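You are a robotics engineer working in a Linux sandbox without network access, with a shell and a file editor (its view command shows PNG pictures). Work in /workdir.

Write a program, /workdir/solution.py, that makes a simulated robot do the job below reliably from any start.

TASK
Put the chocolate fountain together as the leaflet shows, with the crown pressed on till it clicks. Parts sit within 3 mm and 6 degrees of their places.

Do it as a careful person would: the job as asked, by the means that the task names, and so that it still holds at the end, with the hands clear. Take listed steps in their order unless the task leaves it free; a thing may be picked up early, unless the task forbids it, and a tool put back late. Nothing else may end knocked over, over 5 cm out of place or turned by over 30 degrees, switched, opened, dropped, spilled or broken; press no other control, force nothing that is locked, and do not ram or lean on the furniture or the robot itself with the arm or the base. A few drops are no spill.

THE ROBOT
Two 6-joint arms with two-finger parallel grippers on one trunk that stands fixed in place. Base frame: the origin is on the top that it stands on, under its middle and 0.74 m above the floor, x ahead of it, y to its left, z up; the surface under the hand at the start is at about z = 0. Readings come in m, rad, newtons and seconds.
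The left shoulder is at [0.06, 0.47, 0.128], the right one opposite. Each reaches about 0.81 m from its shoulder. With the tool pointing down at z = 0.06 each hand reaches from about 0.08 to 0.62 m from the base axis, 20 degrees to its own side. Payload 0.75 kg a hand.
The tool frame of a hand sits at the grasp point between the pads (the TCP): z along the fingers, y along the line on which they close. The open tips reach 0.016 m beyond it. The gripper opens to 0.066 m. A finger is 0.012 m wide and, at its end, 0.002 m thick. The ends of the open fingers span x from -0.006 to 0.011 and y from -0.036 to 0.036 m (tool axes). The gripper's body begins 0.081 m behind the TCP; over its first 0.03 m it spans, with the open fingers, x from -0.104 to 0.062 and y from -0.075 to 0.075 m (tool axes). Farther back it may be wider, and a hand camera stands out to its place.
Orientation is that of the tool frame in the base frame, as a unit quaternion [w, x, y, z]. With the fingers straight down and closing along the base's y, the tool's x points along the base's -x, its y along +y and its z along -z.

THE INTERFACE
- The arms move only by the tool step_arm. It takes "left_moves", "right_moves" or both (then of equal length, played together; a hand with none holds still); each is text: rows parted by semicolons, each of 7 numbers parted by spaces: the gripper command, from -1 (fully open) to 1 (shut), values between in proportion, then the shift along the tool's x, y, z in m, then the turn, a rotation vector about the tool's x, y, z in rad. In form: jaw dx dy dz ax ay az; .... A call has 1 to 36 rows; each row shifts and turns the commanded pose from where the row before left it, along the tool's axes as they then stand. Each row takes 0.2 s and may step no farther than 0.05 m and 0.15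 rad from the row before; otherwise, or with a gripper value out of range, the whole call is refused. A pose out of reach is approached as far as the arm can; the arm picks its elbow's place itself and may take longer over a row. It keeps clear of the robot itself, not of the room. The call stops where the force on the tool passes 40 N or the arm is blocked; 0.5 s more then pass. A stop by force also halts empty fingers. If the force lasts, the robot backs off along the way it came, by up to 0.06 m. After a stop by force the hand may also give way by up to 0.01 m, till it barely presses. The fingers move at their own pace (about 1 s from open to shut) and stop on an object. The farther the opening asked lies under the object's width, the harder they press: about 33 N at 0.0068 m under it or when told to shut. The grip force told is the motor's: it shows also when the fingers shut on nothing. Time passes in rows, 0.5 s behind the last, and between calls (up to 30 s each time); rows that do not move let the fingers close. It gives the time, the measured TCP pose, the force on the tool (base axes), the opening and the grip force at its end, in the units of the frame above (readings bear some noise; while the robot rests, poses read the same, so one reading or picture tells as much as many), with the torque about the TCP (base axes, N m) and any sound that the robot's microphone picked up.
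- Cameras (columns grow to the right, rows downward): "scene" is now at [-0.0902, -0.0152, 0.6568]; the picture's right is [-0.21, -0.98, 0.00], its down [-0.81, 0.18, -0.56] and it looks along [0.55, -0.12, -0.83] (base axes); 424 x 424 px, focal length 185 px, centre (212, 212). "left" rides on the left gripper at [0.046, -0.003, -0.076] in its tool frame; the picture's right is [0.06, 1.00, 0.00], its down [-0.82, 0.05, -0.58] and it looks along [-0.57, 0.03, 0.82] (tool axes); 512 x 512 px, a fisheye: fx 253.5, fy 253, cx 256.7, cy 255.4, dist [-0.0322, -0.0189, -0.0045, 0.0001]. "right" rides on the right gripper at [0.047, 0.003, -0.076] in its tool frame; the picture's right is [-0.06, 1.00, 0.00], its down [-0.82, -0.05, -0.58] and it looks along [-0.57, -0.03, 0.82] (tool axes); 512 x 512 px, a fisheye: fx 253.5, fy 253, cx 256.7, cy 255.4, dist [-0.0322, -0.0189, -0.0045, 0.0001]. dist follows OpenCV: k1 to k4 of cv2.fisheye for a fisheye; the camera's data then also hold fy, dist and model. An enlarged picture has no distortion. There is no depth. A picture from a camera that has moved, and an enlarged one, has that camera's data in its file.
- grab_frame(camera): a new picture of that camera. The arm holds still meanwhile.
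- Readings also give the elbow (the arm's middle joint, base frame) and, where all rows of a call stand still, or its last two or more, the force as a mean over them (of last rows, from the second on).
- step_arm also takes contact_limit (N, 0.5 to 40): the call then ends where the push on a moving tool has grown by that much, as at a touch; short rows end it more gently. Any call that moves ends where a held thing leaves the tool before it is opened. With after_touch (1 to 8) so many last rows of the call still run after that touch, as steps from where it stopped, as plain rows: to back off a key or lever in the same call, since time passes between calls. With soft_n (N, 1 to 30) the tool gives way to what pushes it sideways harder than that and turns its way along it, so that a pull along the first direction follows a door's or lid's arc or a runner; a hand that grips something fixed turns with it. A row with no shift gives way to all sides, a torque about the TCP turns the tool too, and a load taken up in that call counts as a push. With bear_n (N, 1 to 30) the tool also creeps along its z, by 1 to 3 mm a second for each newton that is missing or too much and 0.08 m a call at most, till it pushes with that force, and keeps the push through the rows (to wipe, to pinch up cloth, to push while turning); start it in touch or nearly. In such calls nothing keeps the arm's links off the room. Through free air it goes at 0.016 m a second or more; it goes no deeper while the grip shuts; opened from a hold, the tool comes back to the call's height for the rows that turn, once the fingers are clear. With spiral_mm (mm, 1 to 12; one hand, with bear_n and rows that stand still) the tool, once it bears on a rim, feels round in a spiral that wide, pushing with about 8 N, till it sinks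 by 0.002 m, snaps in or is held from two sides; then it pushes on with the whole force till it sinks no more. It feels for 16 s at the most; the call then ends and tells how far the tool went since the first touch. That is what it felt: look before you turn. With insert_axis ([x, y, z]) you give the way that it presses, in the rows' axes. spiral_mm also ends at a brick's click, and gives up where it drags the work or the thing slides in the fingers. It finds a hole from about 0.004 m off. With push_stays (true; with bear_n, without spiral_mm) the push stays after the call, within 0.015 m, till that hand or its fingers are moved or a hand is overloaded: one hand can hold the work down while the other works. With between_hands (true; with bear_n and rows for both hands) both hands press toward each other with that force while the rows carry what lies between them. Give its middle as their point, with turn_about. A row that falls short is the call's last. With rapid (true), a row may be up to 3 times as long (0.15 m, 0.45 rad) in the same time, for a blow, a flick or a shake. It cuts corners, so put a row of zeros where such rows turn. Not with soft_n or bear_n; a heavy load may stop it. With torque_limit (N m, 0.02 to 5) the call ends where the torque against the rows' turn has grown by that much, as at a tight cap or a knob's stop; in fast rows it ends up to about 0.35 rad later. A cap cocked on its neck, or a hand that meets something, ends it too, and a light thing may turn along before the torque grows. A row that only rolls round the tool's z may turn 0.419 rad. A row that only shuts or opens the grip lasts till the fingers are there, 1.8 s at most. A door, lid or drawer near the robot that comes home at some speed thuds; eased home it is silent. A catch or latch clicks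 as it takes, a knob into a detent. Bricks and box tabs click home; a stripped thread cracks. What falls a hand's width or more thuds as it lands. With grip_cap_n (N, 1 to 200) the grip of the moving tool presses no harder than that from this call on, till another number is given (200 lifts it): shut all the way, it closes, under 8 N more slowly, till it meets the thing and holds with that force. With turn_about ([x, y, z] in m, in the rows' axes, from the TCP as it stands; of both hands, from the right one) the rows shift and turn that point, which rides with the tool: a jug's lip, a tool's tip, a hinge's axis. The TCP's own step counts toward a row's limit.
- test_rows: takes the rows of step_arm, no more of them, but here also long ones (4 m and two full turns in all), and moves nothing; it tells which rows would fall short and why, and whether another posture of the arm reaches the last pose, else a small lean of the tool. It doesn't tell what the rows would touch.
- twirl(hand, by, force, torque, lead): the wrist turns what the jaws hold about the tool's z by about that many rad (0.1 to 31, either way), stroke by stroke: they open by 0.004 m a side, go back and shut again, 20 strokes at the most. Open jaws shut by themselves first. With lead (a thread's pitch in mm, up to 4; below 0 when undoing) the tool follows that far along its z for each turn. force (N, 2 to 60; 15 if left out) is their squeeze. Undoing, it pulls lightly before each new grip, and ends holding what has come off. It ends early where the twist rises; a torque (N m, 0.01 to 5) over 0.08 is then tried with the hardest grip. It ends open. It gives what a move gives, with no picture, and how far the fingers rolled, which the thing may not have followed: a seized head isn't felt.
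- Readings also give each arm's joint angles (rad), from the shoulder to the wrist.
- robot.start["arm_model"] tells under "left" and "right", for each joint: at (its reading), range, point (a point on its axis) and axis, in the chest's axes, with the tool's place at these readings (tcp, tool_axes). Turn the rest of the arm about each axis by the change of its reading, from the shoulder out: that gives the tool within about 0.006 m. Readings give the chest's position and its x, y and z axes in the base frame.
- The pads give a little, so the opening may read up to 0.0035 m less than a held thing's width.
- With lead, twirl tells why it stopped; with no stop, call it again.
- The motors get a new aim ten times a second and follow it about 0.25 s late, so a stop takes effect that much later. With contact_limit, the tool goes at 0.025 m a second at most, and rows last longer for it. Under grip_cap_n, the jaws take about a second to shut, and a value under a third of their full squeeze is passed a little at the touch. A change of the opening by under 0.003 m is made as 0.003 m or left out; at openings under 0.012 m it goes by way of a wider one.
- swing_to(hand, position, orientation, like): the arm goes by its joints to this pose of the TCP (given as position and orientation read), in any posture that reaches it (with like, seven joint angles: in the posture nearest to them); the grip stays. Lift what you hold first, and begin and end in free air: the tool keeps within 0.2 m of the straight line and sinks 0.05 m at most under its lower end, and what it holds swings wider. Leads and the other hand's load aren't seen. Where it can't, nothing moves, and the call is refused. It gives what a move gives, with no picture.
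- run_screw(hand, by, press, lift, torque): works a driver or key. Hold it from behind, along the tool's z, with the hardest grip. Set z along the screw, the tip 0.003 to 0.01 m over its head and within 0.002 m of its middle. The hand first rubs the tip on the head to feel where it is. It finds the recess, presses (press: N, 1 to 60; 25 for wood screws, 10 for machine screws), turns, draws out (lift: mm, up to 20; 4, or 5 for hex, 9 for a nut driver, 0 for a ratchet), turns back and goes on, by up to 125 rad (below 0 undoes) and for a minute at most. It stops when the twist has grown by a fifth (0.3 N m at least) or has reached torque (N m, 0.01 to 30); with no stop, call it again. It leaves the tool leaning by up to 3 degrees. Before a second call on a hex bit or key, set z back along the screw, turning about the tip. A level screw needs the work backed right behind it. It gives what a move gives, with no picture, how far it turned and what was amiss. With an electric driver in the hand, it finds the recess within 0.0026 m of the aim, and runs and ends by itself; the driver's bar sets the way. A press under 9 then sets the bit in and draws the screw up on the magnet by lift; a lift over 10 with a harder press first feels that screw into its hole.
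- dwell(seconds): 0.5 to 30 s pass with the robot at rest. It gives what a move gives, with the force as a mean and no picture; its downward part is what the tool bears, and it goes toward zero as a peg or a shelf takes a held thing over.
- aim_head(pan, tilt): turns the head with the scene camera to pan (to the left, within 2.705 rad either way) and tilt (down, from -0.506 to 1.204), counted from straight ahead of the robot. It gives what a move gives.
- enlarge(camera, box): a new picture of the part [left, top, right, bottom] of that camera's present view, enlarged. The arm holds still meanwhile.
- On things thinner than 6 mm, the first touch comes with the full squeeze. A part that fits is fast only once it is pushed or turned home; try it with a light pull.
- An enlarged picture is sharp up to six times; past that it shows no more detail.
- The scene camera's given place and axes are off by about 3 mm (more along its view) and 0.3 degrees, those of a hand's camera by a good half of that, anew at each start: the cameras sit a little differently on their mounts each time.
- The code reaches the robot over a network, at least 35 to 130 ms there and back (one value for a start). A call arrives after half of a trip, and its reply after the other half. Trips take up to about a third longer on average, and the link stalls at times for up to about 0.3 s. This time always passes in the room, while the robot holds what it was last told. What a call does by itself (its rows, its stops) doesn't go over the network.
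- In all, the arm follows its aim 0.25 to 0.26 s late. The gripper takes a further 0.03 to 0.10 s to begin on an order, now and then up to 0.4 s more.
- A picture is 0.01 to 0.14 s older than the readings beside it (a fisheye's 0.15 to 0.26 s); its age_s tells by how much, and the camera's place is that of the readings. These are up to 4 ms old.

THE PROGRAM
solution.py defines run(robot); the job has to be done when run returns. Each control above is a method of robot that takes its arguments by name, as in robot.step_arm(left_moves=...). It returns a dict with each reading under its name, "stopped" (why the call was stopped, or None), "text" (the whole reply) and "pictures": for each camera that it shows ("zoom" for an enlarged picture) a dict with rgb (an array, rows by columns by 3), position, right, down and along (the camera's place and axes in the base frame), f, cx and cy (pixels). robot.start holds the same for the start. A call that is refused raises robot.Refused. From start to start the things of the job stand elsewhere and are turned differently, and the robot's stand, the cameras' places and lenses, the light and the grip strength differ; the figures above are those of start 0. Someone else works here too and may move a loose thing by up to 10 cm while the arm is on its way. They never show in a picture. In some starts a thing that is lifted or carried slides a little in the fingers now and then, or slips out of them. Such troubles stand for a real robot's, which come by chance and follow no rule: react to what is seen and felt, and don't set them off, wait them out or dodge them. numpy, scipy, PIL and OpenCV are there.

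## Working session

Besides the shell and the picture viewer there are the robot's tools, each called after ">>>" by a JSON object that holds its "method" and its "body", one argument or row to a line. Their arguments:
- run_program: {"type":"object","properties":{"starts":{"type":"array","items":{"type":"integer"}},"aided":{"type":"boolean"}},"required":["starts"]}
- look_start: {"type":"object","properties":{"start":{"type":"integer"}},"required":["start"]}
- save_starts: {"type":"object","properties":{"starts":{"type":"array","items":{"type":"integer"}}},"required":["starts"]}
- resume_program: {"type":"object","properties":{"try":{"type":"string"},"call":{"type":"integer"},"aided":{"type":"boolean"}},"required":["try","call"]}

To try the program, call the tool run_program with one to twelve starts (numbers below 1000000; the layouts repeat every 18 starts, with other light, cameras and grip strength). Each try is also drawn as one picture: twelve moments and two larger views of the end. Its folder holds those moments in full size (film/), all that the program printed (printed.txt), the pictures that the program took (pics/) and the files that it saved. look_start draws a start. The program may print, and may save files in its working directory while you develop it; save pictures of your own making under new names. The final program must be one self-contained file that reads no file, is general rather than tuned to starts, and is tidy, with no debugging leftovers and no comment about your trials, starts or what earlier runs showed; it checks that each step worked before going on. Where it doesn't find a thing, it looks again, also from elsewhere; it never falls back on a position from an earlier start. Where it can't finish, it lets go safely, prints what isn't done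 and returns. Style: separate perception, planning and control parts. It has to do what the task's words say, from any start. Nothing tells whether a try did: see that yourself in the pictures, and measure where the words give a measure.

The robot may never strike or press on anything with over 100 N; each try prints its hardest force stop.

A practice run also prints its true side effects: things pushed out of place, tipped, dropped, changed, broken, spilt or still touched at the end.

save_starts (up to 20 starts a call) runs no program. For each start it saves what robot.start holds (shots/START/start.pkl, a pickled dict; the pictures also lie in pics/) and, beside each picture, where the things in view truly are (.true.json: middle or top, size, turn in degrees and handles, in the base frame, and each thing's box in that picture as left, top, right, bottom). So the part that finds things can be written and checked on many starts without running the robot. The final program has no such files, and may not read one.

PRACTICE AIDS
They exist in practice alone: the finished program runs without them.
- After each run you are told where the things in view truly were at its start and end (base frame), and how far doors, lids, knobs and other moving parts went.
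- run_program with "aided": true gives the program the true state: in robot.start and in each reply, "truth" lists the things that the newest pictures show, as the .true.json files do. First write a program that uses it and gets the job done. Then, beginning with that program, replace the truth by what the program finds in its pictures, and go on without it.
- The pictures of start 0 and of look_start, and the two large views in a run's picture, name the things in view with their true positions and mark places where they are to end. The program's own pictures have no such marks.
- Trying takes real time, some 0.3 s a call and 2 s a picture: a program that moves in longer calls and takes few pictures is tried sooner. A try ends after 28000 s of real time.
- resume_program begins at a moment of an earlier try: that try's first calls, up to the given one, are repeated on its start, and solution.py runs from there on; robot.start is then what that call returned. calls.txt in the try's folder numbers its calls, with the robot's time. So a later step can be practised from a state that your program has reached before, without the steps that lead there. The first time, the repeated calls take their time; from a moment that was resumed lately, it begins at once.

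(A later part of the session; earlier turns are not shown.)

```bash
cd /workdir; cat src/i_servo.py src/j_plan.py
```

```text
# ======================================================================================
# Control: the link to the robot, and an arm with its soft, sticking joints
# ======================================================================================

class Link:
    """Passes calls to the robot and their readings to the world."""

    def __init__(self, robot, world):
        self.robot, self.world, self.reply = robot, world, robot.start

    def call(self, control, **arguments):
        self.reply = getattr(self.robot, control)(**arguments)
        self.world.read(self.reply)
        return self.reply


class Arm:
    """Moves one arm. A joint rests anywhere within a dead band round its command less a sag;
    both are learnt as the arm moves, and added to the commands."""

    SAG = np.array([0.0, -0.6, -0.55, 0.0, -0.2, 0.0]) * DEG
    BAND = np.array([0.38, 0.55, 0.45, 0.2, 0.2, 0.2]) * DEG
    JITTER = np.array([0.06, 0.1, 0.14, 0.1, 0.12, 0.1]) * DEG
    DRIFT = np.array([0.05, 0.3, 0.2, 0.15, 0.15, 0.15]) * DEG
    SUBSETS = [np.array(s) for s in itertools.product((False, True), repeat=6)]

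    def __init__(self, link, hand):
        self.link, self.world, self.hand = link, link.world, hand
        self.kinematics = self.world.kinematics[hand]
        self.command = read_pose(link.reply, hand)
        self.jaw = -1.0
        self.friction = np.c_[self.SAG, self.BAND]
        self.doubt = np.array([np.diag([d, 0.25 * b]) ** 2 for d, b in zip(self.DRIFT, self.BAND)])

    @property
    def q(self):
        return self.world.joints(self.hand)

    def play(self, commands, **options):
        """Commands these tool poses, one a row; tells whether all were played."""
        commands = self.within_row_limits(commands)
        for first in range(0, len(commands), 36):
            rows = []
            for T in commands[first:first + 36]:
                rows.append(" ".join(f"{v:.6f}" for v in (self.jaw, *twist_between(self.command, T))))
                self.command = T
            reply = self.link.call("step_arm", **{self.hand + "_moves": ";".join(rows)}, **options)
            if reply["stopped"]:
                self.command = self.kinematics.tool(self.q + self.friction[:, 0])
                return False
        return True

    def anchor(self):
        """Gives the arm a command that is known outright, where it stands; rows only ever add to it."""
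        self.command = self.kinematics.tool(self.q + self.friction[:, 0])
        x, y, z, w = Rotation.from_matrix(self.command[:3, :3]).as_quat()
        self.link.call("swing_to", hand=self.hand, position=self.command[:3, 3].tolist(),
                       orientation=[float(v) for v in (w, x, y, z)])

    def relax(self):
        """Ends any push, leaving the arm where it is."""
        self.play([self.kinematics.tool(self.q + self.friction[:, 0])])

    def pace(self, corners, stride):
        """Joint readings for rows along a polyline of them, easing in and out of each piece."""
        rows = []
        for a, b in zip(corners, corners[1:]):
            poses = [self.kinematics.tool(q) for q in np.linspace(a, b, 9)]
            moves = np.array([twist_between(A, B) for A, B in zip(poses, poses[1:])])
            size = max(8 * np.linalg.norm(moves[:, :3], axis=1).max() / stride,
                       8 * np.linalg.norm(moves[:, 3:], axis=1).max() / 0.11, np.abs(b - a).max() / 0.15)
            count = int(np.ceil(size * 1.25 + 1e-6))
            t = np.arange(1, count + 1) / count
            rows += [a + s * (b - a) for s in t - 0.25 * np.sin(2 * np.pi * t) / (2 * np.pi)]
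        return np.array(rows)

    def follow(self, waypoints, stride=0.035, touching=False):
        """Goes through the joint readings. Joints that move are pulled through their dead bands."""
        start, goal = self.q, waypoints[-1]
        rows = self.pace([start] + list(waypoints), stride)
        ways = np.sign(np.diff(np.vstack([start, rows]), axis=0).round(7))
        sag, band = self.friction.T
        commands = list(rows + sag + ways * band)
        commands += [commands[-1]] * 3 + [goal + sag]
        done = self.play([self.kinematics.tool(q) for q in commands])
        travel = np.linalg.norm(goal - start)
        self.doubt[:, 0, 0] += self.DRIFT ** 2 * min(travel / 0.5 + 0.02, 1.5)
        if done and not touching:
            self.learn(goal, start, ways[-1])
        return done

    def within_row_limits(self, commands):
        result, before = [], self.command
        for T in commands:
            twist = twist_between(before, T)
            count = int(max(np.linalg.norm(twist[:3]) / 0.049, np.linalg.norm(twist[3:]) / 0.148)) + 1
            result += [nudge(before, twist * k / count) for k in range(1, count)] + [T]
            before = T
        return result

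    def learn(self, goal, start, ways):
        for j in np.flatnonzero(ways):
            miss = goal[j] - self.q[j]
            if ways[j] * (self.q[j] - start[j]) < 0.03 * DEG:
                miss += ways[j] * self.JITTER[j]
            h = np.array([1, ways[j]])
            gain = self.doubt[j] @ h / (h @ self.doubt[j] @ h + self.JITTER[j] ** 2)
            self.friction[j] += gain * np.clip(miss, -DEG, DEG)
            self.doubt[j] -= np.outer(gain, h @ self.doubt[j])
        self.friction[:, 1] = np.clip(self.friction[:, 1], 0.4 * self.BAND, 2 * self.BAND)

    def error(self, goal, point, q=None):
        """How far a point of the tool, and the tool's axes, are from where the pose `goal` has them."""
        T = self.world.tool(self.hand, q)
        return np.r_[apply(goal, point) - apply(T, point), rotvec(goal[:3, :3] @ T[:3, :3].T)]

    def thrifty(self, goal, point, tolerance, start):
        """Joint readings that bring the tool from `start` to `goal`. Each joint that moves adds some
        jitter, so those that are not needed stay put."""
        def jacobian(q):
            T = self.world.tool(self.hand, q)
            bare = self.kinematics.tool(q)
            return self.kinematics.jacobian(q, bare[:3, 3] + T[:3, :3] @ point) / tolerance[:, None]

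        A, miss = jacobian(start), self.error(goal, point, start) / tolerance

        def cost(used):
            rest = miss - A[:, used] @ np.linalg.lstsq(A[:, used], miss, rcond=None)[0]
            return rest @ rest + 0.5 * ((A[:, used] * self.JITTER[used]) ** 2).sum()

        used, q = min(self.SUBSETS[1:], key=cost), start.copy()
        for _ in range(3):
            q[used] += np.linalg.lstsq(jacobian(q)[:, used], self.error(goal, point, q) / tolerance,
                                       rcond=None)[0]
        return q

    def step(self, goal, point, tolerance, stride=0.01, touching=False):
        """One straight move of the tool to the pose `goal`."""
        T = self.world.tool(self.hand)
        twist = twist_between(T, goal)
        count = int(np.linalg.norm(twist[:3]) / 0.03) + 1
        waypoints = [self.world.solve(self.hand, nudge(T, twist * k / count)) for k in range(1, count + 1)]
        if any(q is None for q in waypoints):
            raise Setback("a pose is out of reach")
        if count == 1:
            waypoints = [self.thrifty(goal, point, tolerance, self.q)]
        return self.follow(waypoints, stride, touching)

    def settle(self, goal, point, tolerance, tries=5):
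        """Steps towards `goal` until the readings agree with it."""
        for _ in range(tries):
            if within(self.error(goal, point), tolerance):
                return True
            self.step(goal, point, tolerance)
        return within(self.error(goal, point), tolerance)

    def set_jaw(self, gap):
        """Opens or shuts the fingers to a gap; at zero they squeeze with all their force."""
        self.jaw = float(np.clip(1 - 2 * gap / WIDE_OPEN, -1, 1))
        self.play([self.command])
        self.doubt[:, 0, 0] += 0.3 * self.DRIFT ** 2


# ======================================================================================
# Planning: the leaflet's steps, grasps, viewpoints and routes
# ======================================================================================

@dataclasses.dataclass
class Step:
    """One step of the leaflet; lengths in mm.

    The part ends `seat` above the foot of the part `on`. `holds` gives, for each way to hold it,
    the height of the fingertips on it and its width there; `tilts` the tool's tilts, best first.
    Each of the `gates` is a height above the seat at which it is lined up, and how closely.
    Its bore begins at the height `mouth`, and leaves it `play` to the sides when it is seated."""
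    part: str
    on: str
    seat: float
    holds: tuple
    tilts: tuple
    gates: tuple
    mouth: float = 0.0
    play: float = 0.3


STEPS = (
    Step("basin", "base", 70, ((4.5, 36.5),), (25, 15, 32), ((48, 2.5), (17, 0.8))),
    Step("auger", "base", 83, ((132, 12),), (40, 30, 50, 20), ((45, 2.0), (23, 0.3))),
    Step("tower", "basin", 2, ((90, 40.8), (54, 46.8)), (50, 57, 63, 43),
         ((195, 2.5), (135, 1.2), (60, 1.0), (18, 0.8)), play=0.8),
    Step("large tier", "tower", 29, ((25, 53),), (45, 52, 38, 58), ((168, 2.5), (80, 1.5), (40, 0.6)), 21),
    Step("middle tier", "tower", 65, ((25, 47),), (45, 38, 52, 58), ((132, 2.5), (84, 1.2), (40, 0.6)), 21),
    Step("small tier", "tower", 101, ((25, 41),), (45, 38, 52, 58), ((96, 2.5), (48, 0.5)), 21),
    Step("crown", "tower", 158.6, ((8, 54),), (35, 45, 25, 55), ((40, 2.0), (11, 0.4)), play=0.15),
    Step("guide", "crown", 2.45, ((19, 17.8),), (35, 45, 25, 55), ((42, 2.0), (24, 0.8), (11, 0.6)), play=0.2),
)


@dataclasses.dataclass
class Grasp:
    """How a hand holds an upright part, and from which bearings it fetches and fits it."""
    hand: str
    tips: float
    width: float
    tilt: float
    fetch: float = 0.0
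    fit: float = 0.0

    def tool(self, foot, bearing, back=0.0):
        """The tool's pose for a part whose foot is at that point."""
        c, s = np.cos(self.tilt), np.sin(self.tilt)
        at = about_z(bearing) @ (-max(16 * s - 5.5 * c - 3, 0), 0, self.tips + 16 * c + 5.5 * s)
        return pose(foot + at * MM, tool_axes(bearing, self.tilt)) @ pose((0, 0, -back))

    @property
    def opening(self):
        return min((self.width + 22) * MM, WIDE_OPEN)


def bearing_of(T):
    """The bearing to which a tool with a level closing line is raised."""
    return np.arctan2(-T[0, 1], T[1, 1])


class Planner:
    """Chooses poses and routes that keep the arms clear of everything known."""

    WALL = 0.76
    ROOM = 0.025
    APPROACH = 0.08

    def __init__(self, world):
        self.world = world

    def obstacles(self, hand, but=(), other_arm=True):
        world, other = self.world, other_hand(hand)
        things = [apply(world.pose(name), CLOUDS[name]) for name in world.things
                  if name not in but and name != world.load(hand)]
        hulls = world.fixtures([other]) + (world.arm(other) if other_arm else [])
        return np.vstack(things + [apply(T, hull.cloud) for hull, T in hulls])

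    def clearance(self, hand, q, points, gap=None, load=None, table=True):
        """The least distance of an arm, and of a load (name, pose in the tool), from the points, the
        wall, the table and its own stand; larger distances than 0.06 m are not told apart."""
        *pieces, upper_arm, forearm = self.world.arm(hand, q, gap)
        if load:
            pieces.append((ENVELOPES[load[0]], self.world.tool(hand, q) @ load[1]))
        corners = np.vstack([apply(T, hull.corners) for hull, T in pieces])
        least = min(0.06, self.WALL - corners[:, 0].max(), corners[:, 2].min() if table else 1)
        own = np.vstack([apply(T, hull.cloud) for hull, T in self.world.fixtures([hand])[1:] + [upper_arm]])
        for group, cloud in ((pieces + [upper_arm, forearm], points), (pieces, own)):
            for hull, T in group:
                off = cloud - apply(T, hull.middle)
                near = np.einsum("ij,ij->i", off, off) < (hull.reach + least) ** 2
                if near.any():
                    least = min(least, hull.distance(apply(inv(T), cloud[near])).min())
        return least

    def strain(self, hand, q):
        """How awkward a posture is; infinite near the limits of the joints and of the reach."""
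        if self.world.kinematics[hand].slack(q) < 5 * DEG or q[4] < 13 * DEG or q[2] < 30 * DEG:
            return np.inf
        elbow, roll, pitch, spin = q[2:] / DEG
        return ((roll / 90) ** 2 + (spin / 150) ** 2 + (max(32 - pitch, 0) / 16) ** 2
                + (max(55 - elbow, 0) / 25) ** 2)

    def cost(self, hand, poses, points, gap, least=0.004):
        """The cost of taking the open hand through these poses."""
        postures = [self.world.solve(hand, T) for T in poses]
        strain = max(self.strain(hand, q) for q in postures)
        if strain == np.inf:
            return strain
        room = min(self.clearance(hand, q, points, gap, table=False) for q in postures)
        low = min(apply(T, HAND_CAMERA.corners)[:, 2].min() for T in poses)
        return np.inf if min(room, low) < least else strain + (max(0.02 - min(room, low), 0) / 0.01) ** 2

    def seat(self, step):
        """The foot of the step's part when it is in its place."""
        return apply(self.world.pose(step.on), UP * step.seat * MM)

    def fetch_cost(self, grasp, part, bearing, points):
        foot = self.world.pose(part)[:3, 3]
        poses = [grasp.tool(foot, bearing, back) for back in (0, 0.035, self.APPROACH)]
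        return self.cost(grasp.hand, poses + [grasp.tool(foot + 0.04 * UP, bearing)], points, grasp.opening)

    def fit_cost(self, grasp, step, bearing, points):
        seat, top = self.seat(step), step.gates[0][0] * MM
        poses = [grasp.tool(seat + h * UP, bearing) for h in (0, top / 3, top)]
        poses += [grasp.tool(seat, bearing, back) for back in (0.03, self.APPROACH)]
        cost = self.cost(grasp.hand, poses, points, grasp.width * MM + 0.008, least=0.002)
        if cost < np.inf:
            pieces = self.world.arm(grasp.hand, self.world.solve(grasp.hand, poses[1]))
            cost += 0.7 * self.blocks(pieces, self.world.pose("scene")[:3, 3], seat + 0.03 * UP)
        return cost

    @staticmethod
    def blocks(pieces, eye, target):
        """Whether any of the pieces, fingers aside, is in the way of a view."""
        around = target + 0.02 * np.vstack([np.eye(3), -np.eye(3)])
        return any(hull.hides(apply(inv(T), eye), apply(inv(T), around)).any()
                   for hull, T in pieces if hull not in FINGERS.values())

    def grasps(self, step):
        """The ways to fetch and fit the step's part with one hand, best first."""
        world, found = self.world, []
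        square = wrap(heading(world.pose(step.on)) - heading(world.pose(step.part)), np.pi / 2)
        turn = square if step.part == "auger" else 0
        for hand, (k, hold), (n, tilt) in itertools.product(HANDS, enumerate(step.holds), enumerate(step.tilts)):
            grasp, points = Grasp(hand, *hold, tilt * DEG), self.obstacles(hand, [step.part], other_arm=False)
            bearings = np.arange(36) * 10 * DEG
            fits = np.array([self.fit_cost(grasp, step, b + turn, points) for b in bearings])
            if fits.min() == np.inf:
                continue
            fetches = np.array([self.fetch_cost(grasp, step.part, b, points) for b in bearings])
            costs = fetches[:, None] * 0.6 + fits[None] + 0.3 * n + k
            if step.part == "auger":
                costs[np.subtract.outer(range(36), range(36)) % 9 != 0] = np.inf
            a, b = np.unravel_index(costs.argmin(), costs.shape)
            if costs[a, b] < np.inf:
                found.append((costs[a, b], dataclasses.replace(grasp, fetch=bearings[a], fit=bearings[b] + turn)))
        return [grasp for _, grasp in sorted(found, key=lambda item: item[0])]

    def viewpoint(self, hand, target, avoid=(), across=None):
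        """A posture in which the hand's camera sees a point, clear of the pieces `avoid`, and looking
        across the bearing `across` if it can."""
        world, points = self.world, self.obstacles(hand)
        points = np.vstack([points] + [apply(T, hull.cloud) for hull, T in avoid])
        straight, scene, options = world.kinematics[hand].bearing(target), world.pose("scene")[:3, 3], []
        for turn, rise, far in itertools.product(range(-75, 76, 15), (18, 28, 40, 55), (0.19, 0.23, 0.28, 0.35)):
            bearing = straight + turn * DEG
            eye = target - far * about_z(bearing) @ about_y(rise * DEG)[:, 0]
            T = pose(eye, tool_axes(bearing, (62 - rise) * DEG)) @ pose(-world.mounts[hand][:3, 3])
            q = world.solve(hand, T)
            cost = 0.3 * self.strain(hand, q) + far / 0.15 + rise / 30
            if across is not None:
                cost += 1.5 * np.cos(bearing - across) ** 2
            options.append((cost, q, eye))
        for cost, q, eye in sorted(options, key=lambda item: item[0]):
            if (cost < np.inf and self.clearance(hand, q, points, WIDE_OPEN) > 0.035
                    and not self.blocks(avoid, eye, target) and not self.blocks(world.arm(hand, q), scene, target)):
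                return q
        return None

    def rest(self, hand, waist=None, tilt=25 * DEG, height=0.32):
        """The folded posture of an arm, turned outwards unless `waist` is given."""
        kinematics = self.world.kinematics[hand]
        waist = 0.35 * np.sign(kinematics.shoulder[1]) if waist is None else waist
        at = kinematics.shoulder * (1, 1, 0) + about_z(waist) @ (0.14 + 0.2 * np.sin(tilt), 0, height)
        return kinematics.solve(pose(at, tool_axes(waist, tilt)))

    def route(self, hand, goal, ignore=()):
        """Postures that lead from the present one to `goal`: the shortest clear way over a few
        raised and folded ones."""
        world, start = self.world, self.world.joints(hand)
        name = world.load(hand)
        load = name and (name, world.pose(name, hand + " tool"))
        points, nodes = self.obstacles(hand, ignore), [start, goal]
        for q in (start, goal):
            T, inwards = world.tool(hand, q), about_z(q[0]) @ (-1, 0, 0)
            tilt = np.clip(np.arccos(-T[2, 2]), 0, 60 * DEG)
            nodes += [world.solve(hand, shifted(T, up * UP + back * inwards))
                      for up, back in ((0.05, 0), (0.12, 0), (0.2, 0), (0.05, 0.1), (0.12, 0.1), (0.22, 0.1))]
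            aside = wrap(bearing_of(T) - world.kinematics[hand].bearing(T[:3, 3]))
            if abs(aside) > 45 * DEG:
                nodes += [world.solve(hand, shifted(turned(T, -share * aside * UP, T[:3, 3]), up * UP))
                          for share, up in ((0.3, 0.12), (0.3, 0.2), (0.6, 0.2), (0.6, 0.28))]
            nodes += [self.rest(hand, q[0], tilt, height) for height in (0.32, 0.44)]
        nodes = nodes[:2] + [q for q in nodes[2:] if self.strain(hand, q) < np.inf]
        ends = [(q, self.clearance(hand, q, points, load=load)) for q in (start, goal)]
        weights = np.array([2, 2, 1.5, 0.4, 0.6, 0.3])

        def clear(a, b, room):
            for q in np.linspace(a, b, int(np.linalg.norm((a - b) * weights) / 0.09) + 3)[1:-1]:
                needed = min([room] + [have - 0.003 + 0.04 * np.linalg.norm((q - end) * weights)
                                       for end, have in ends])
                if self.clearance(hand, q, points, load=load) < needed:
                    return False
                if load and abs(lean(world.tool(hand, q) @ load[1]) - lean(world.pose(name))) > 35 * DEG:
                    return False
            return True

        for room in (self.ROOM, 0.4 * self.ROOM):
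            queue, reached = [(0.0, [0])], set()
            while queue:
                length, path = heapq.heappop(queue)
                if path[-1] in reached or (len(path) > 1 and not clear(nodes[path[-2]], nodes[path[-1]], room)):
                    continue
                if path[-1] == 1:
                    return [nodes[k] for k in path[1:]]
                reached.add(path[-1])
                for k in set(range(len(nodes))) - reached:
                    stretch = np.linalg.norm((nodes[k] - nodes[path[-1]]) * weights) + 0.1
                    heapq.heappush(queue, (length + stretch, path + [k]))
        return None
```

```bash
cd /workdir; cat src/k_job.py dev/trace.py dev/sag.py; ls dev runs
```

```text
# ======================================================================================
# Control: the job
# ======================================================================================

class Workshop:
    """What all steps share: the robot's arms and eyes, the planner, and the parts fitted so far."""

    def __init__(self, robot):
        self.world = World(robot.start)
        self.belief, self.link = self.world.belief, Link(robot, self.world)
        self.eyes, self.planner = Eyes(self.link), Planner(self.world)
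        self.finder = Finder(self.eyes)
        self.arms = {hand: Arm(self.link, hand) for hand in HANDS}
        self.stack = ["base"]

    def travel(self, hand, goal):
        route = None if goal is None else self.planner.route(hand, goal)
        if route is None:
            raise Setback(f"no clear way for the {hand} arm")
        if not self.arms[hand].follow(route):
            raise Setback(f"the {hand} arm was stopped on its way")

    def park(self, hand):
        rest = self.planner.rest(hand)
        if np.abs(self.arms[hand].q - rest).max() > 5 * DEG:
            self.travel(hand, rest)

    def survey(self):
        """Folds the arms out of view and finds everything."""
        for hand, arm in self.arms.items():
            arm.anchor()
            raised = self.world.solve(hand, shifted(self.world.tool(hand), 0.04 * UP))
            arm.follow([q for q in (raised, self.planner.rest(hand, arm.q[0]), self.planner.rest(hand))
                        if q is not None])
        self.eyes.aim_head(0.0, 1.05)
        picture = self.finder.overview()
        for name in ("base", "basin", "leaflet", "large tier", "middle tier", "small tier", "block", "tower",
                     "crown", "guide"):
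            self.finder.find(picture, "scene", name)
        self.finder.find_on_peg("scene")
        self.eyes.find_turn("scene", "base", SHAFT, 90 * DEG)


class Fitting:
    """One attempt to fetch a part and fit it."""

    def __init__(self, shop, step, grasp):
        self.shop, self.step, self.grasp = shop, step, grasp
        self.world, self.belief, self.eyes = shop.world, shop.belief, shop.eyes
        self.part, self.hand, self.arm = step.part, grasp.hand, shop.arms[grasp.hand]
        self.tool, self.watcher = self.hand + " tool", None

    def run(self):
        self.fetch()
        self.carry()
        self.insert()
        self.let_go()

    def sight(self):
        """Looks at the part with the hand's camera, before it is gripped."""
        mover = self.world.parent(self.part) or self.part
        names = list(dict.fromkeys([self.part, mover]))
        frame = np.vstack([apply(self.world.pose(name), CLOUDS[name][::7]) for name in names])
        if self.part not in self.eyes.look(self.hand, names, frame, {mover: self.world.slide(mover, 15, 10)}):
            raise Setback(f"the {self.part} is not where it was")

    def fetch(self):
        def target(back):
            return self.grasp.tool(self.world.pose(self.part)[:3, 3], self.grasp.fetch, back)

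        self.shop.park(other_hand(self.hand))
        self.arm.set_jaw(self.grasp.opening)
        self.shop.travel(self.hand, self.world.solve(self.hand, target(Planner.APPROACH)))
        for back, tolerance in ((0.035, margins(2, 2, 1.5, 3)), (0, margins(1.2, 1.2, 1, 3))):
            self.sight()
            self.arm.settle(target(back), np.zeros(3), tolerance)
        self.sight()
        self.arm.settle(target(0), np.zeros(3), margins(1.0, 1.2, 1, 3))
        self.arm.set_jaw(0)
        if abs(self.world.gaps[self.hand] / MM - self.grasp.width + 1.5) > 4:
            raise Setback(f"the fingers have not got the {self.part}")
        self.take_hold()
        self.arm.step(shifted(self.world.tool(self.hand), 0.04 * UP), np.zeros(3), margins(1, 2, 1, 3))
        self.check_hold(2, 3)

    def take_hold(self):
        """From now on the part moves with the tool, midway between the fingers."""
        self.belief.loosen(self.part, self.world.wobble(self.part, 1.5, 1.5, self.grasp.tips + 8))
        self.belief.attach(self.part, self.tool)
        G, point = self.world.pose(self.part, self.tool), UP * (self.grasp.tips + 8) * MM
        h = np.r_[G[1, :3], np.cross(point, G[1, :3])] / (0.4 * MM)
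        self.belief.absorb(self.part, self.tool, G, np.outer(h, h), -h * apply(G, point)[1] / (0.4 * MM))

    def check_hold(self, mm, degrees, others=()):
        """Looks at how the part lies in the fingers, as it may have slid by about so much."""
        height = self.grasp.tips + 8
        self.belief.loosen(self.part, self.world.wobble(self.part, mm, degrees, height))
        frame = cylinder(self.world.pose(self.part), min(ENVELOPES[self.part].reach / MM, 40), -15, 45)
        leaps = {self.part: self.world.wobble(self.part, 5, 8, height)}
        if self.part not in self.eyes.look(self.hand, [self.part, *others], frame, leaps):
            raise Setback(f"the {self.part} is not seen in the hand")

    def goal(self, height):
        """The tool's pose that holds the part upright so far (m) above its seat."""
        back = self.world.pose(self.tool, self.part)
        yaw = self.grasp.fit - bearing_of(back)
        if self.part == "auger":
            yaw += wrap(heading(self.world.pose("base")) - yaw, np.pi / 2)
        mouth = apply(self.world.pose(self.step.on), UP * ((self.step.seat + self.step.mouth) * MM + height))
        return pose(mouth - UP * self.step.mouth * MM, about_z(yaw)) @ back

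    def mouth(self):
        """The mouth of the part's bore, in the tool's frame."""
        return apply(self.world.pose(self.part, self.tool), UP * self.step.mouth * MM)

    def height(self):
        """How far the part is above its seat."""
        return self.world.pose(self.part, self.step.on)[2, 3] - self.step.seat * MM

    def tolerance(self, across):
        slender = self.part in ("tower", "auger")
        return margins(across, 2.0, 0.5 if slender else 1.0, 1.0 if self.part == "auger" else 8)

    def carry(self):
        """Takes the part to its first gate, and the other hand's camera to where it can watch."""
        shop, other = self.shop, other_hand(self.hand)
        shop.travel(self.hand, self.world.solve(self.hand, self.goal(self.step.gates[0][0] * MM)))
        self.check_hold(3, 4)
        seated = self.goal(0)
        postures = [self.world.solve(self.hand, T) for T in (seated, seated @ pose((0, 0, -Planner.APPROACH)))]
        avoid = [piece for q in postures if q is not None for piece in self.world.arm(self.hand, q)]
        target = shop.planner.seat(self.step) + UP * (self.step.gates[-1][0] + self.step.mouth) * MM
        viewpoint = shop.planner.viewpoint(other, target, avoid, self.grasp.fit)
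        if viewpoint is not None:
            shop.arms[other].set_jaw(WIDE_OPEN)
            shop.travel(other, viewpoint)
            self.watcher = other

    def observe(self):
        """Looks at the part and what it is to go on, with all cameras."""
        stack = self.shop.stack
        self.check_hold(0.7, 0.7, stack)
        radius = np.abs(ENVELOPES[self.part].corners[:, 0]).max() / MM
        frame = cylinder(self.world.pose(self.part), np.clip(radius, 25, 60), -45, 45)
        for camera in filter(None, ("scene", self.watcher)):
            self.eyes.look(camera, [self.part] + stack, frame)

    def line_up(self, height, across):
        tolerance = self.tolerance(across)
        for _ in range(5):
            self.observe()
            error = self.arm.error(self.goal(height), self.mouth())
            if within(error, tolerance):
                return
            near = within(error, margins(2 * across, 4, 2, 10))
            if self.arm.settle(self.goal(height), self.mouth(), 0.8 * tolerance) and near:
                return

    def lower(self, height, across):
        """Lowers the part in short strokes; tells whether it got down to that height."""
        strokes = int((self.height() - height) / 0.024) + 1
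        for aim in np.linspace(self.height(), height, strokes + 1)[1:]:
            self.arm.step(self.goal(aim), self.mouth(), self.tolerance(across), stride=0.005, touching=aim < 0)
            if self.height() > max(aim, 0) + 0.003:
                return False
        return True

    def insert(self):
        gates = [(height * MM, across) for height, across in self.step.gates]
        for (height, across), (below, _) in zip(gates, gates[1:] + [(-0.003, 0)]):
            for _ in range(4):
                self.line_up(height, across)
                if self.lower(below, across):
                    break
                self.belief.loosen(self.tool, scatter(1, 0.3))
                self.observe()
                self.arm.step(self.goal(height), self.mouth(), self.tolerance(across))
            else:
                raise Setback(f"the {self.part} does not go down")
        self.belief.loosen(self.tool, scatter(1, 0.3))
        self.observe()

    def let_go(self):
        self.arm.relax()
        self.arm.set_jaw(min((self.grasp.width + 12) * MM, WIDE_OPEN))
        self.belief.attach(self.part, self.step.on)
        self.belief.loosen(self.part, self.world.wobble(self.part, 1.0, 1.0))
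        self.arm.step(self.world.tool(self.hand) @ pose((0, 0, -Planner.APPROACH)), np.zeros(3), margins(1, 1, 1, 3))
        for camera in filter(None, (self.hand, "scene", self.watcher)):
            self.eyes.look(camera, [self.part] + self.shop.stack)
        T = self.world.pose(self.part, self.step.on)
        if np.linalg.norm(T[:3, 3] - UP * self.step.seat * MM) > 2.5 * MM or lean(T) > 4 * DEG:
            raise Setback(f"the {self.part} is not seated")
        self.shop.stack.append(self.part)


def run(robot):
    shop = Workshop(robot)
    shop.survey()
    for step in STEPS:
        Fitting(shop, step, shop.planner.grasps(step)[0]).run()
    for hand in HANDS:
        shop.park(hand)


# ---- development only ----
import pickle, json, os, traceback, time as _time
class Trace:
    lines=[]; calls=0; log=[]; pic=None; t0=_time.time(); base=0; truth={}; fits=[]
    @classmethod
    def say(c,*a):
        c.lines.append(f'[{c.calls}] '+' '.join(str(x) for x in a))
    @classmethod
    def flush(c):
        c.save_pic();open('trace.txt','w').write('\n'.join(c.lines)+'\n'); pickle.dump(c.log,open('log.pkl','wb'));pickle.dump(c.fits,open('fits.pkl','wb'))
    @classmethod
    def save_pic(c):
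        if c.pic is not None: cv2.imwrite('o_%04d_%s.jpg'%(c.pic[0],c.pic[1]),c.pic[3][...,::-1],[1,80]);c.pic=None
np.set_printoptions(precision=2,suppress=True,linewidth=200)
def _wrap(cls,name):
    def deco(f):
        old=getattr(cls,name);setattr(cls,name,lambda self,*a,**k:f(old,self,*a,**k))
    return deco
def _u(e): return np.r_[e[:3]/MM,e[3:]/DEG]
@_wrap(Link,'call')
def _(old,self,control,**kw):
    r=old(self,control,**kw);Trace.calls+=1
    Trace.log.append(dict(n=Trace.calls,call=control,kw=kw,reply={k:v for k,v in r.items() if k!='pictures'},cams={c:{k:v for k,v in p.items() if k!='rgb'} for c,p in r['pictures'].items()}))
    for t in r.get('truth',[]): Trace.truth[t['name']]=t
    if r['stopped']: Trace.say('STOPPED',r['stopped'])
    for l in r['text'].split('\n'):
        if any(w in l.lower() for w in ('click','thud','sound','crack','heard')): Trace.say('SOUND',l)
    return r
@_wrap(Eyes,'fit')
def _(old,self,picture,camera,name,*a):
    M0=self.world.pose(name,camera);f=old(self,picture,camera,name,*a)
    if picture.size[0]<600:
        if Trace.pic is None or Trace.pic[2] is not picture:
            Trace.save_pic();k=700/picture.size[0]
            Trace.pic=(Trace.calls,camera,picture,cv2.resize((255*(picture.rgb/255.)**.7).astype(np.uint8),None,fx=k,fy=k,interpolation=cv2.INTER_CUBIC))
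            cv2.putText(Trace.pic[3],'%d %s'%(Trace.calls,camera),(5,20),0,.7,(255,255,0),2)
        o=f.outline if f else Outline(picture,SHAPES[name],M0,self.world.hidden(camera,name));k=700/picture.size[0]
        if len(o):
            for u,w in zip(o.pixels,o.snap(o.grain)[1]): cv2.circle(Trace.pic[3],tuple(np.rint(((u+.5)*k-.5)*8).astype(int)),9,((0,255,0) if w>.2 else (255,0,0)) if f else (0,128,255),-1,cv2.LINE_AA,3)
        if f: Trace.fits.append(dict(n=Trace.calls,camera=camera,name=name,M=f.M,support=f.support,held=self.world.parent(name),others={n:self.world.pose(n,camera) for n in self.world.things},tools={h:(self.world.pose(h+' tool',camera),self.world.gaps[h]) for h in HANDS}))
    Trace.say('      fit',camera,name,'LEAP' if a else '','none' if not f else 'sup %.2f len %.0f share %.2f surprise %.1f scale %.1f'%(f.support,f.length,f.outline.share,f.surprise,f.outline.scale/1e3),'' if not f else _u(f.twist))
    return f
@_wrap(Arm,'follow')
def _(old,self,w,*a,**k):
    q0=self.q;r=old(self,w,*a,**k);T=self.kinematics.tool(w[-1]);A=self.kinematics.tool(self.q)
    Trace.say('    move',self.hand,len(w),'dq',(w[-1]-q0)/DEG,'miss',(self.q-w[-1])/DEG,(A[:3,3]-T[:3,3])/MM,'F',self.link.reply.get(self.hand+'_ft_force'));return r
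@_wrap(Arm,'set_jaw')
def _(old,self,g):
    old(self,g);Trace.say('    jaw',self.hand,g,self.world.gaps[self.hand],self.link.reply.get(self.hand+'_grip_force'))
@_wrap(Fitting,'observe')
def _(old,self):
    old(self);e=_u(-self.arm.error(self.goal(0),self.mouth()));S=self.belief.spread(self.part,self.step.on)
    Trace.say('  OBS',self.part,'off',e,'sd',_u(np.sqrt(S.diagonal())))
@_wrap(Fitting,'lower')
def _(old,self,h,a):
    Trace.say('  LOWER from',_u(-self.arm.error(self.goal(0),self.mouth())));r=old(self,h,a);Trace.say('  LOWERED',self.part,h/MM,r,_u(-self.arm.error(self.goal(0),self.mouth())));return r
@_wrap(Fitting,'check_hold')
def _(old,self,*a):
    old(self,*a);G=self.world.pose(self.part,self.tool);N=inv(self.grasp.tool(np.zeros(3),0));p=UP*(self.grasp.tips+8)*MM
    Trace.say('    hold',(apply(G,p)-apply(N,p))/MM,swing(N[:3,2],G[:3,2])/DEG,'gap',self.world.gaps[self.hand])
for _n in ('fetch','carry','insert','let_go'):
    def _mk(n):
        @_wrap(Fitting,n)
        def _(old,self):
            Trace.say('==',n,self.part,self.grasp if n=='fetch' else '','t %.0f'%(_time.time()-Trace.t0))
            try: return old(self)
            finally:
                if n=='let_go':
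                    T=self.world.pose(self.part,self.step.on);t=Trace.truth.get({'guide':'auger guide'}.get(self.part,self.part),{})
                    Trace.say('RESULT',self.part,(T[:3,3]-UP*self.step.seat*MM)/MM,'lean %.1f'%(lean(T)/DEG),t.get('foot_top_z'),t.get('centre'),t.get('tilt'))
    _mk(_n)
@_wrap(Fitting,'run')
def _(old,self):
    s=self.shop;robot,reply=s.link.robot,s.link.reply;s.link.robot=s.link.reply=None
    try: pickle.dump(_dump(s),open('state_%04d.pkl'%Trace.calls,'wb'))
    finally: s.link.robot,s.link.reply=robot,reply
    return old(self)
def _dump(s):
    b=s.belief;w=s.world
    return dict(calls=Trace.calls,P=b.P,slots=b.slots,frames={k:(f.parent,f.T,getattr(f,'q',None),getattr(f,'offsets',None)) for k,f in b.frames.items()},things=list(w.things),gaps=w.gaps,mounts=w.mounts,
        lenses={k:(l.size,l.stated,l.focal,l.centre,l.dist) for k,l in w.lenses.items()},kin={h:vars(k) for h,k in w.kinematics.items()},stack=list(s.stack),arms={h:(a.command,a.jaw,a.friction,a.doubt) for h,a in s.arms.items()})
def _load(robot,d):
    class R: pass
    fake=R();fake.start=pickle.load(open('/workdir/shots/0/start.pkl','rb'));s=Workshop(fake);s.link.robot=robot;s.link.reply=robot.start;b=s.belief;w=s.world
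    for h,v in d['kin'].items(): vars(w.kinematics[h]).update(v)
    b.P,b.slots=d['P'],d['slots']
    for k,(p,T,q,o) in d['frames'].items():
        if q is None: b.frames[k]=Frame(p,T)
        else: b.frames[k].q,b.frames[k].offsets=q,o
    w.things,w.gaps,w.mounts,s.stack=d['things'],d['gaps'],d['mounts'],d['stack']
    for k,v in d['lenses'].items(): l=w.lenses[k];l.size,l.stated,l.focal,l.centre,l.dist=v
    for h,v in d['arms'].items(): a=s.arms[h];a.command,a.jaw,a.friction,a.doubt=v
    Trace.calls=d['calls'];return s
_run=run
def run(robot):
    try: _run(robot)
    except Exception: Trace.say('EXC',traceback.format_exc()[-700:])
    finally:
        Trace.say('END t %.0f cpu %.0f'%(_time.time()-Trace.t0,_time.process_time()));Trace.flush()
        print('\n'.join(l[:700] for l in Trace.lines if any(k in l for k in('RESULT','EXC','END','STOPPED','SOUND','SETBACK')))[-1400:])
from lib import *
def moves(run):
    L=pickle.load(open(f'/workdir/runs/{run}/log.pkl','rb'));S=pickle.load(open('/workdir/shots/0/start.pkl','rb'))
    st=sorted(glob.glob(f'/workdir/runs/{run}/state_*.pkl'));d=pickle.load(open(st[0],'rb'))
    K={h:Kinematics(h,S) for h in HANDS}
    for h in HANDS: vars(K[h]).update(d['kin'][h])
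    cmd={};q={};out=[];held={h:0 for h in HANDS}
    for e in L:
        r=e['reply']
        if e['call']=='swing_to':
            h=e['kw']['hand'];w,x,y,z=e['kw']['orientation'];cmd[h]=pose(e['kw']['position'],Rotation.from_quat([x,y,z,w]).as_matrix())
        if e['call']=='step_arm':
            for h in HANDS:
                if h+'_moves' in e['kw']:
                    rows=np.array([[float(v) for v in s.split()] for s in e['kw'][h+'_moves'].split(';')]);C=[]
                    for row in rows: cmd[h]=nudge(cmd[h],row[1:]);C.append(cmd[h])
                    if r['stopped']: cmd[h]=read_pose(r,h)
                    elif len(C)>=5 and np.abs(rows[-2,1:]).max()<1e-5 and 'out of reach' not in r['text']:
                        qn=K[h].solve(read_pose(r,h));pull=K[h].solve(C[-2]);fin=K[h].solve(C[-1])
                        out.append(dict(run=run,n=e['n'],h=h,q=qn,q0=q[h],pull=pull,fin=fin,way=np.sign(np.round(pull-fin,4)),jaw=rows[-1,0],F=r[h+'_ft_force'],K=K[h],rows=len(rows)))
        for h in HANDS:
            if h+'_position' in r: q[h]=K[h].solve(read_pose(r,h))
    return out
def feats(K,q):
    el,wr,T=K.frames(q);J=K.jacobian(q);out=[]
    for p,upto in ((el,2),(wr,3),(T[:3,3]-.13*T[:3,2],6),(T[:3,3],6)):
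        g=-K.jacobian(q,p)[2].copy();g[upto:]=0;out.append(g)
    return np.array(out)
if __name__=='__main__':
    M=[m for r in sys.argv[1:] for m in moves(r)]
    for j in range(6):
        print('joint',j)
        for key in sorted({(m['run'],m['h']) for m in M}):
            D=[m for m in M if (m['run'],m['h'])==key and abs(m['q'][j]-m['q0'][j])>1.5*DEG and m['way'][j]!=0 and np.linalg.norm(m['F'])<9]
            y=np.array([(m['pull'][j]-m['q'][j])/DEG for m in D]);w=np.array([m['way'][j] for m in D])
            g=np.array([feats(m['K'],m['q'])[:,j]@[1.5,1.0,1.2,0] for m in D]);ld=np.array([feats(m['K'],m['q'])[3,j]*(m['jaw']>.99) for m in D])
            A0=np.c_[w*0+1,w];c0=np.linalg.lstsq(A0,y,rcond=None)[0];A=np.c_[w*0+1,w,g,w*abs(g),ld];c=np.linalg.lstsq(A,y,rcond=1e-3)[0]
            print('  ',key,len(D),'plain',c0,'%.2f'%np.std(y-A0@c0),'| full',c,'%.2f'%np.std(y-A@c),'g %.2f..%.2f'%(g.min(),g.max()))
dev:
V.json
armerr.py
armfit.py
armfit2.py
cal.py
cal2.py
e1.py
e2.py
e3.py
e4.py
e5.py
e6.py
e7.py
gcal.py
grip.py
lg.py
lib.py
prof.py
rect.py
s1.py
sag.py
stiff.py
t1.py
t10.py
t11.py
t12.py
t2.py
t3.py
t4.py
t5.py
t6.py
t7.py
t8.py
t9.py
tr.py
trace.py
util.py
x0.py

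runs:
002_start1
003_start0
004_start0
005_start0
006_start0
006_start10
006_start5
007_start0
007_start5
008_start0
009_start0
010_start0
011_start0
011_start1
011_start10
011_start11
011_start2
011_start3
011_start4
011_start5
011_start6
011_start7
011_start8
011_start9
012_start0
012_start2
012_start5
```

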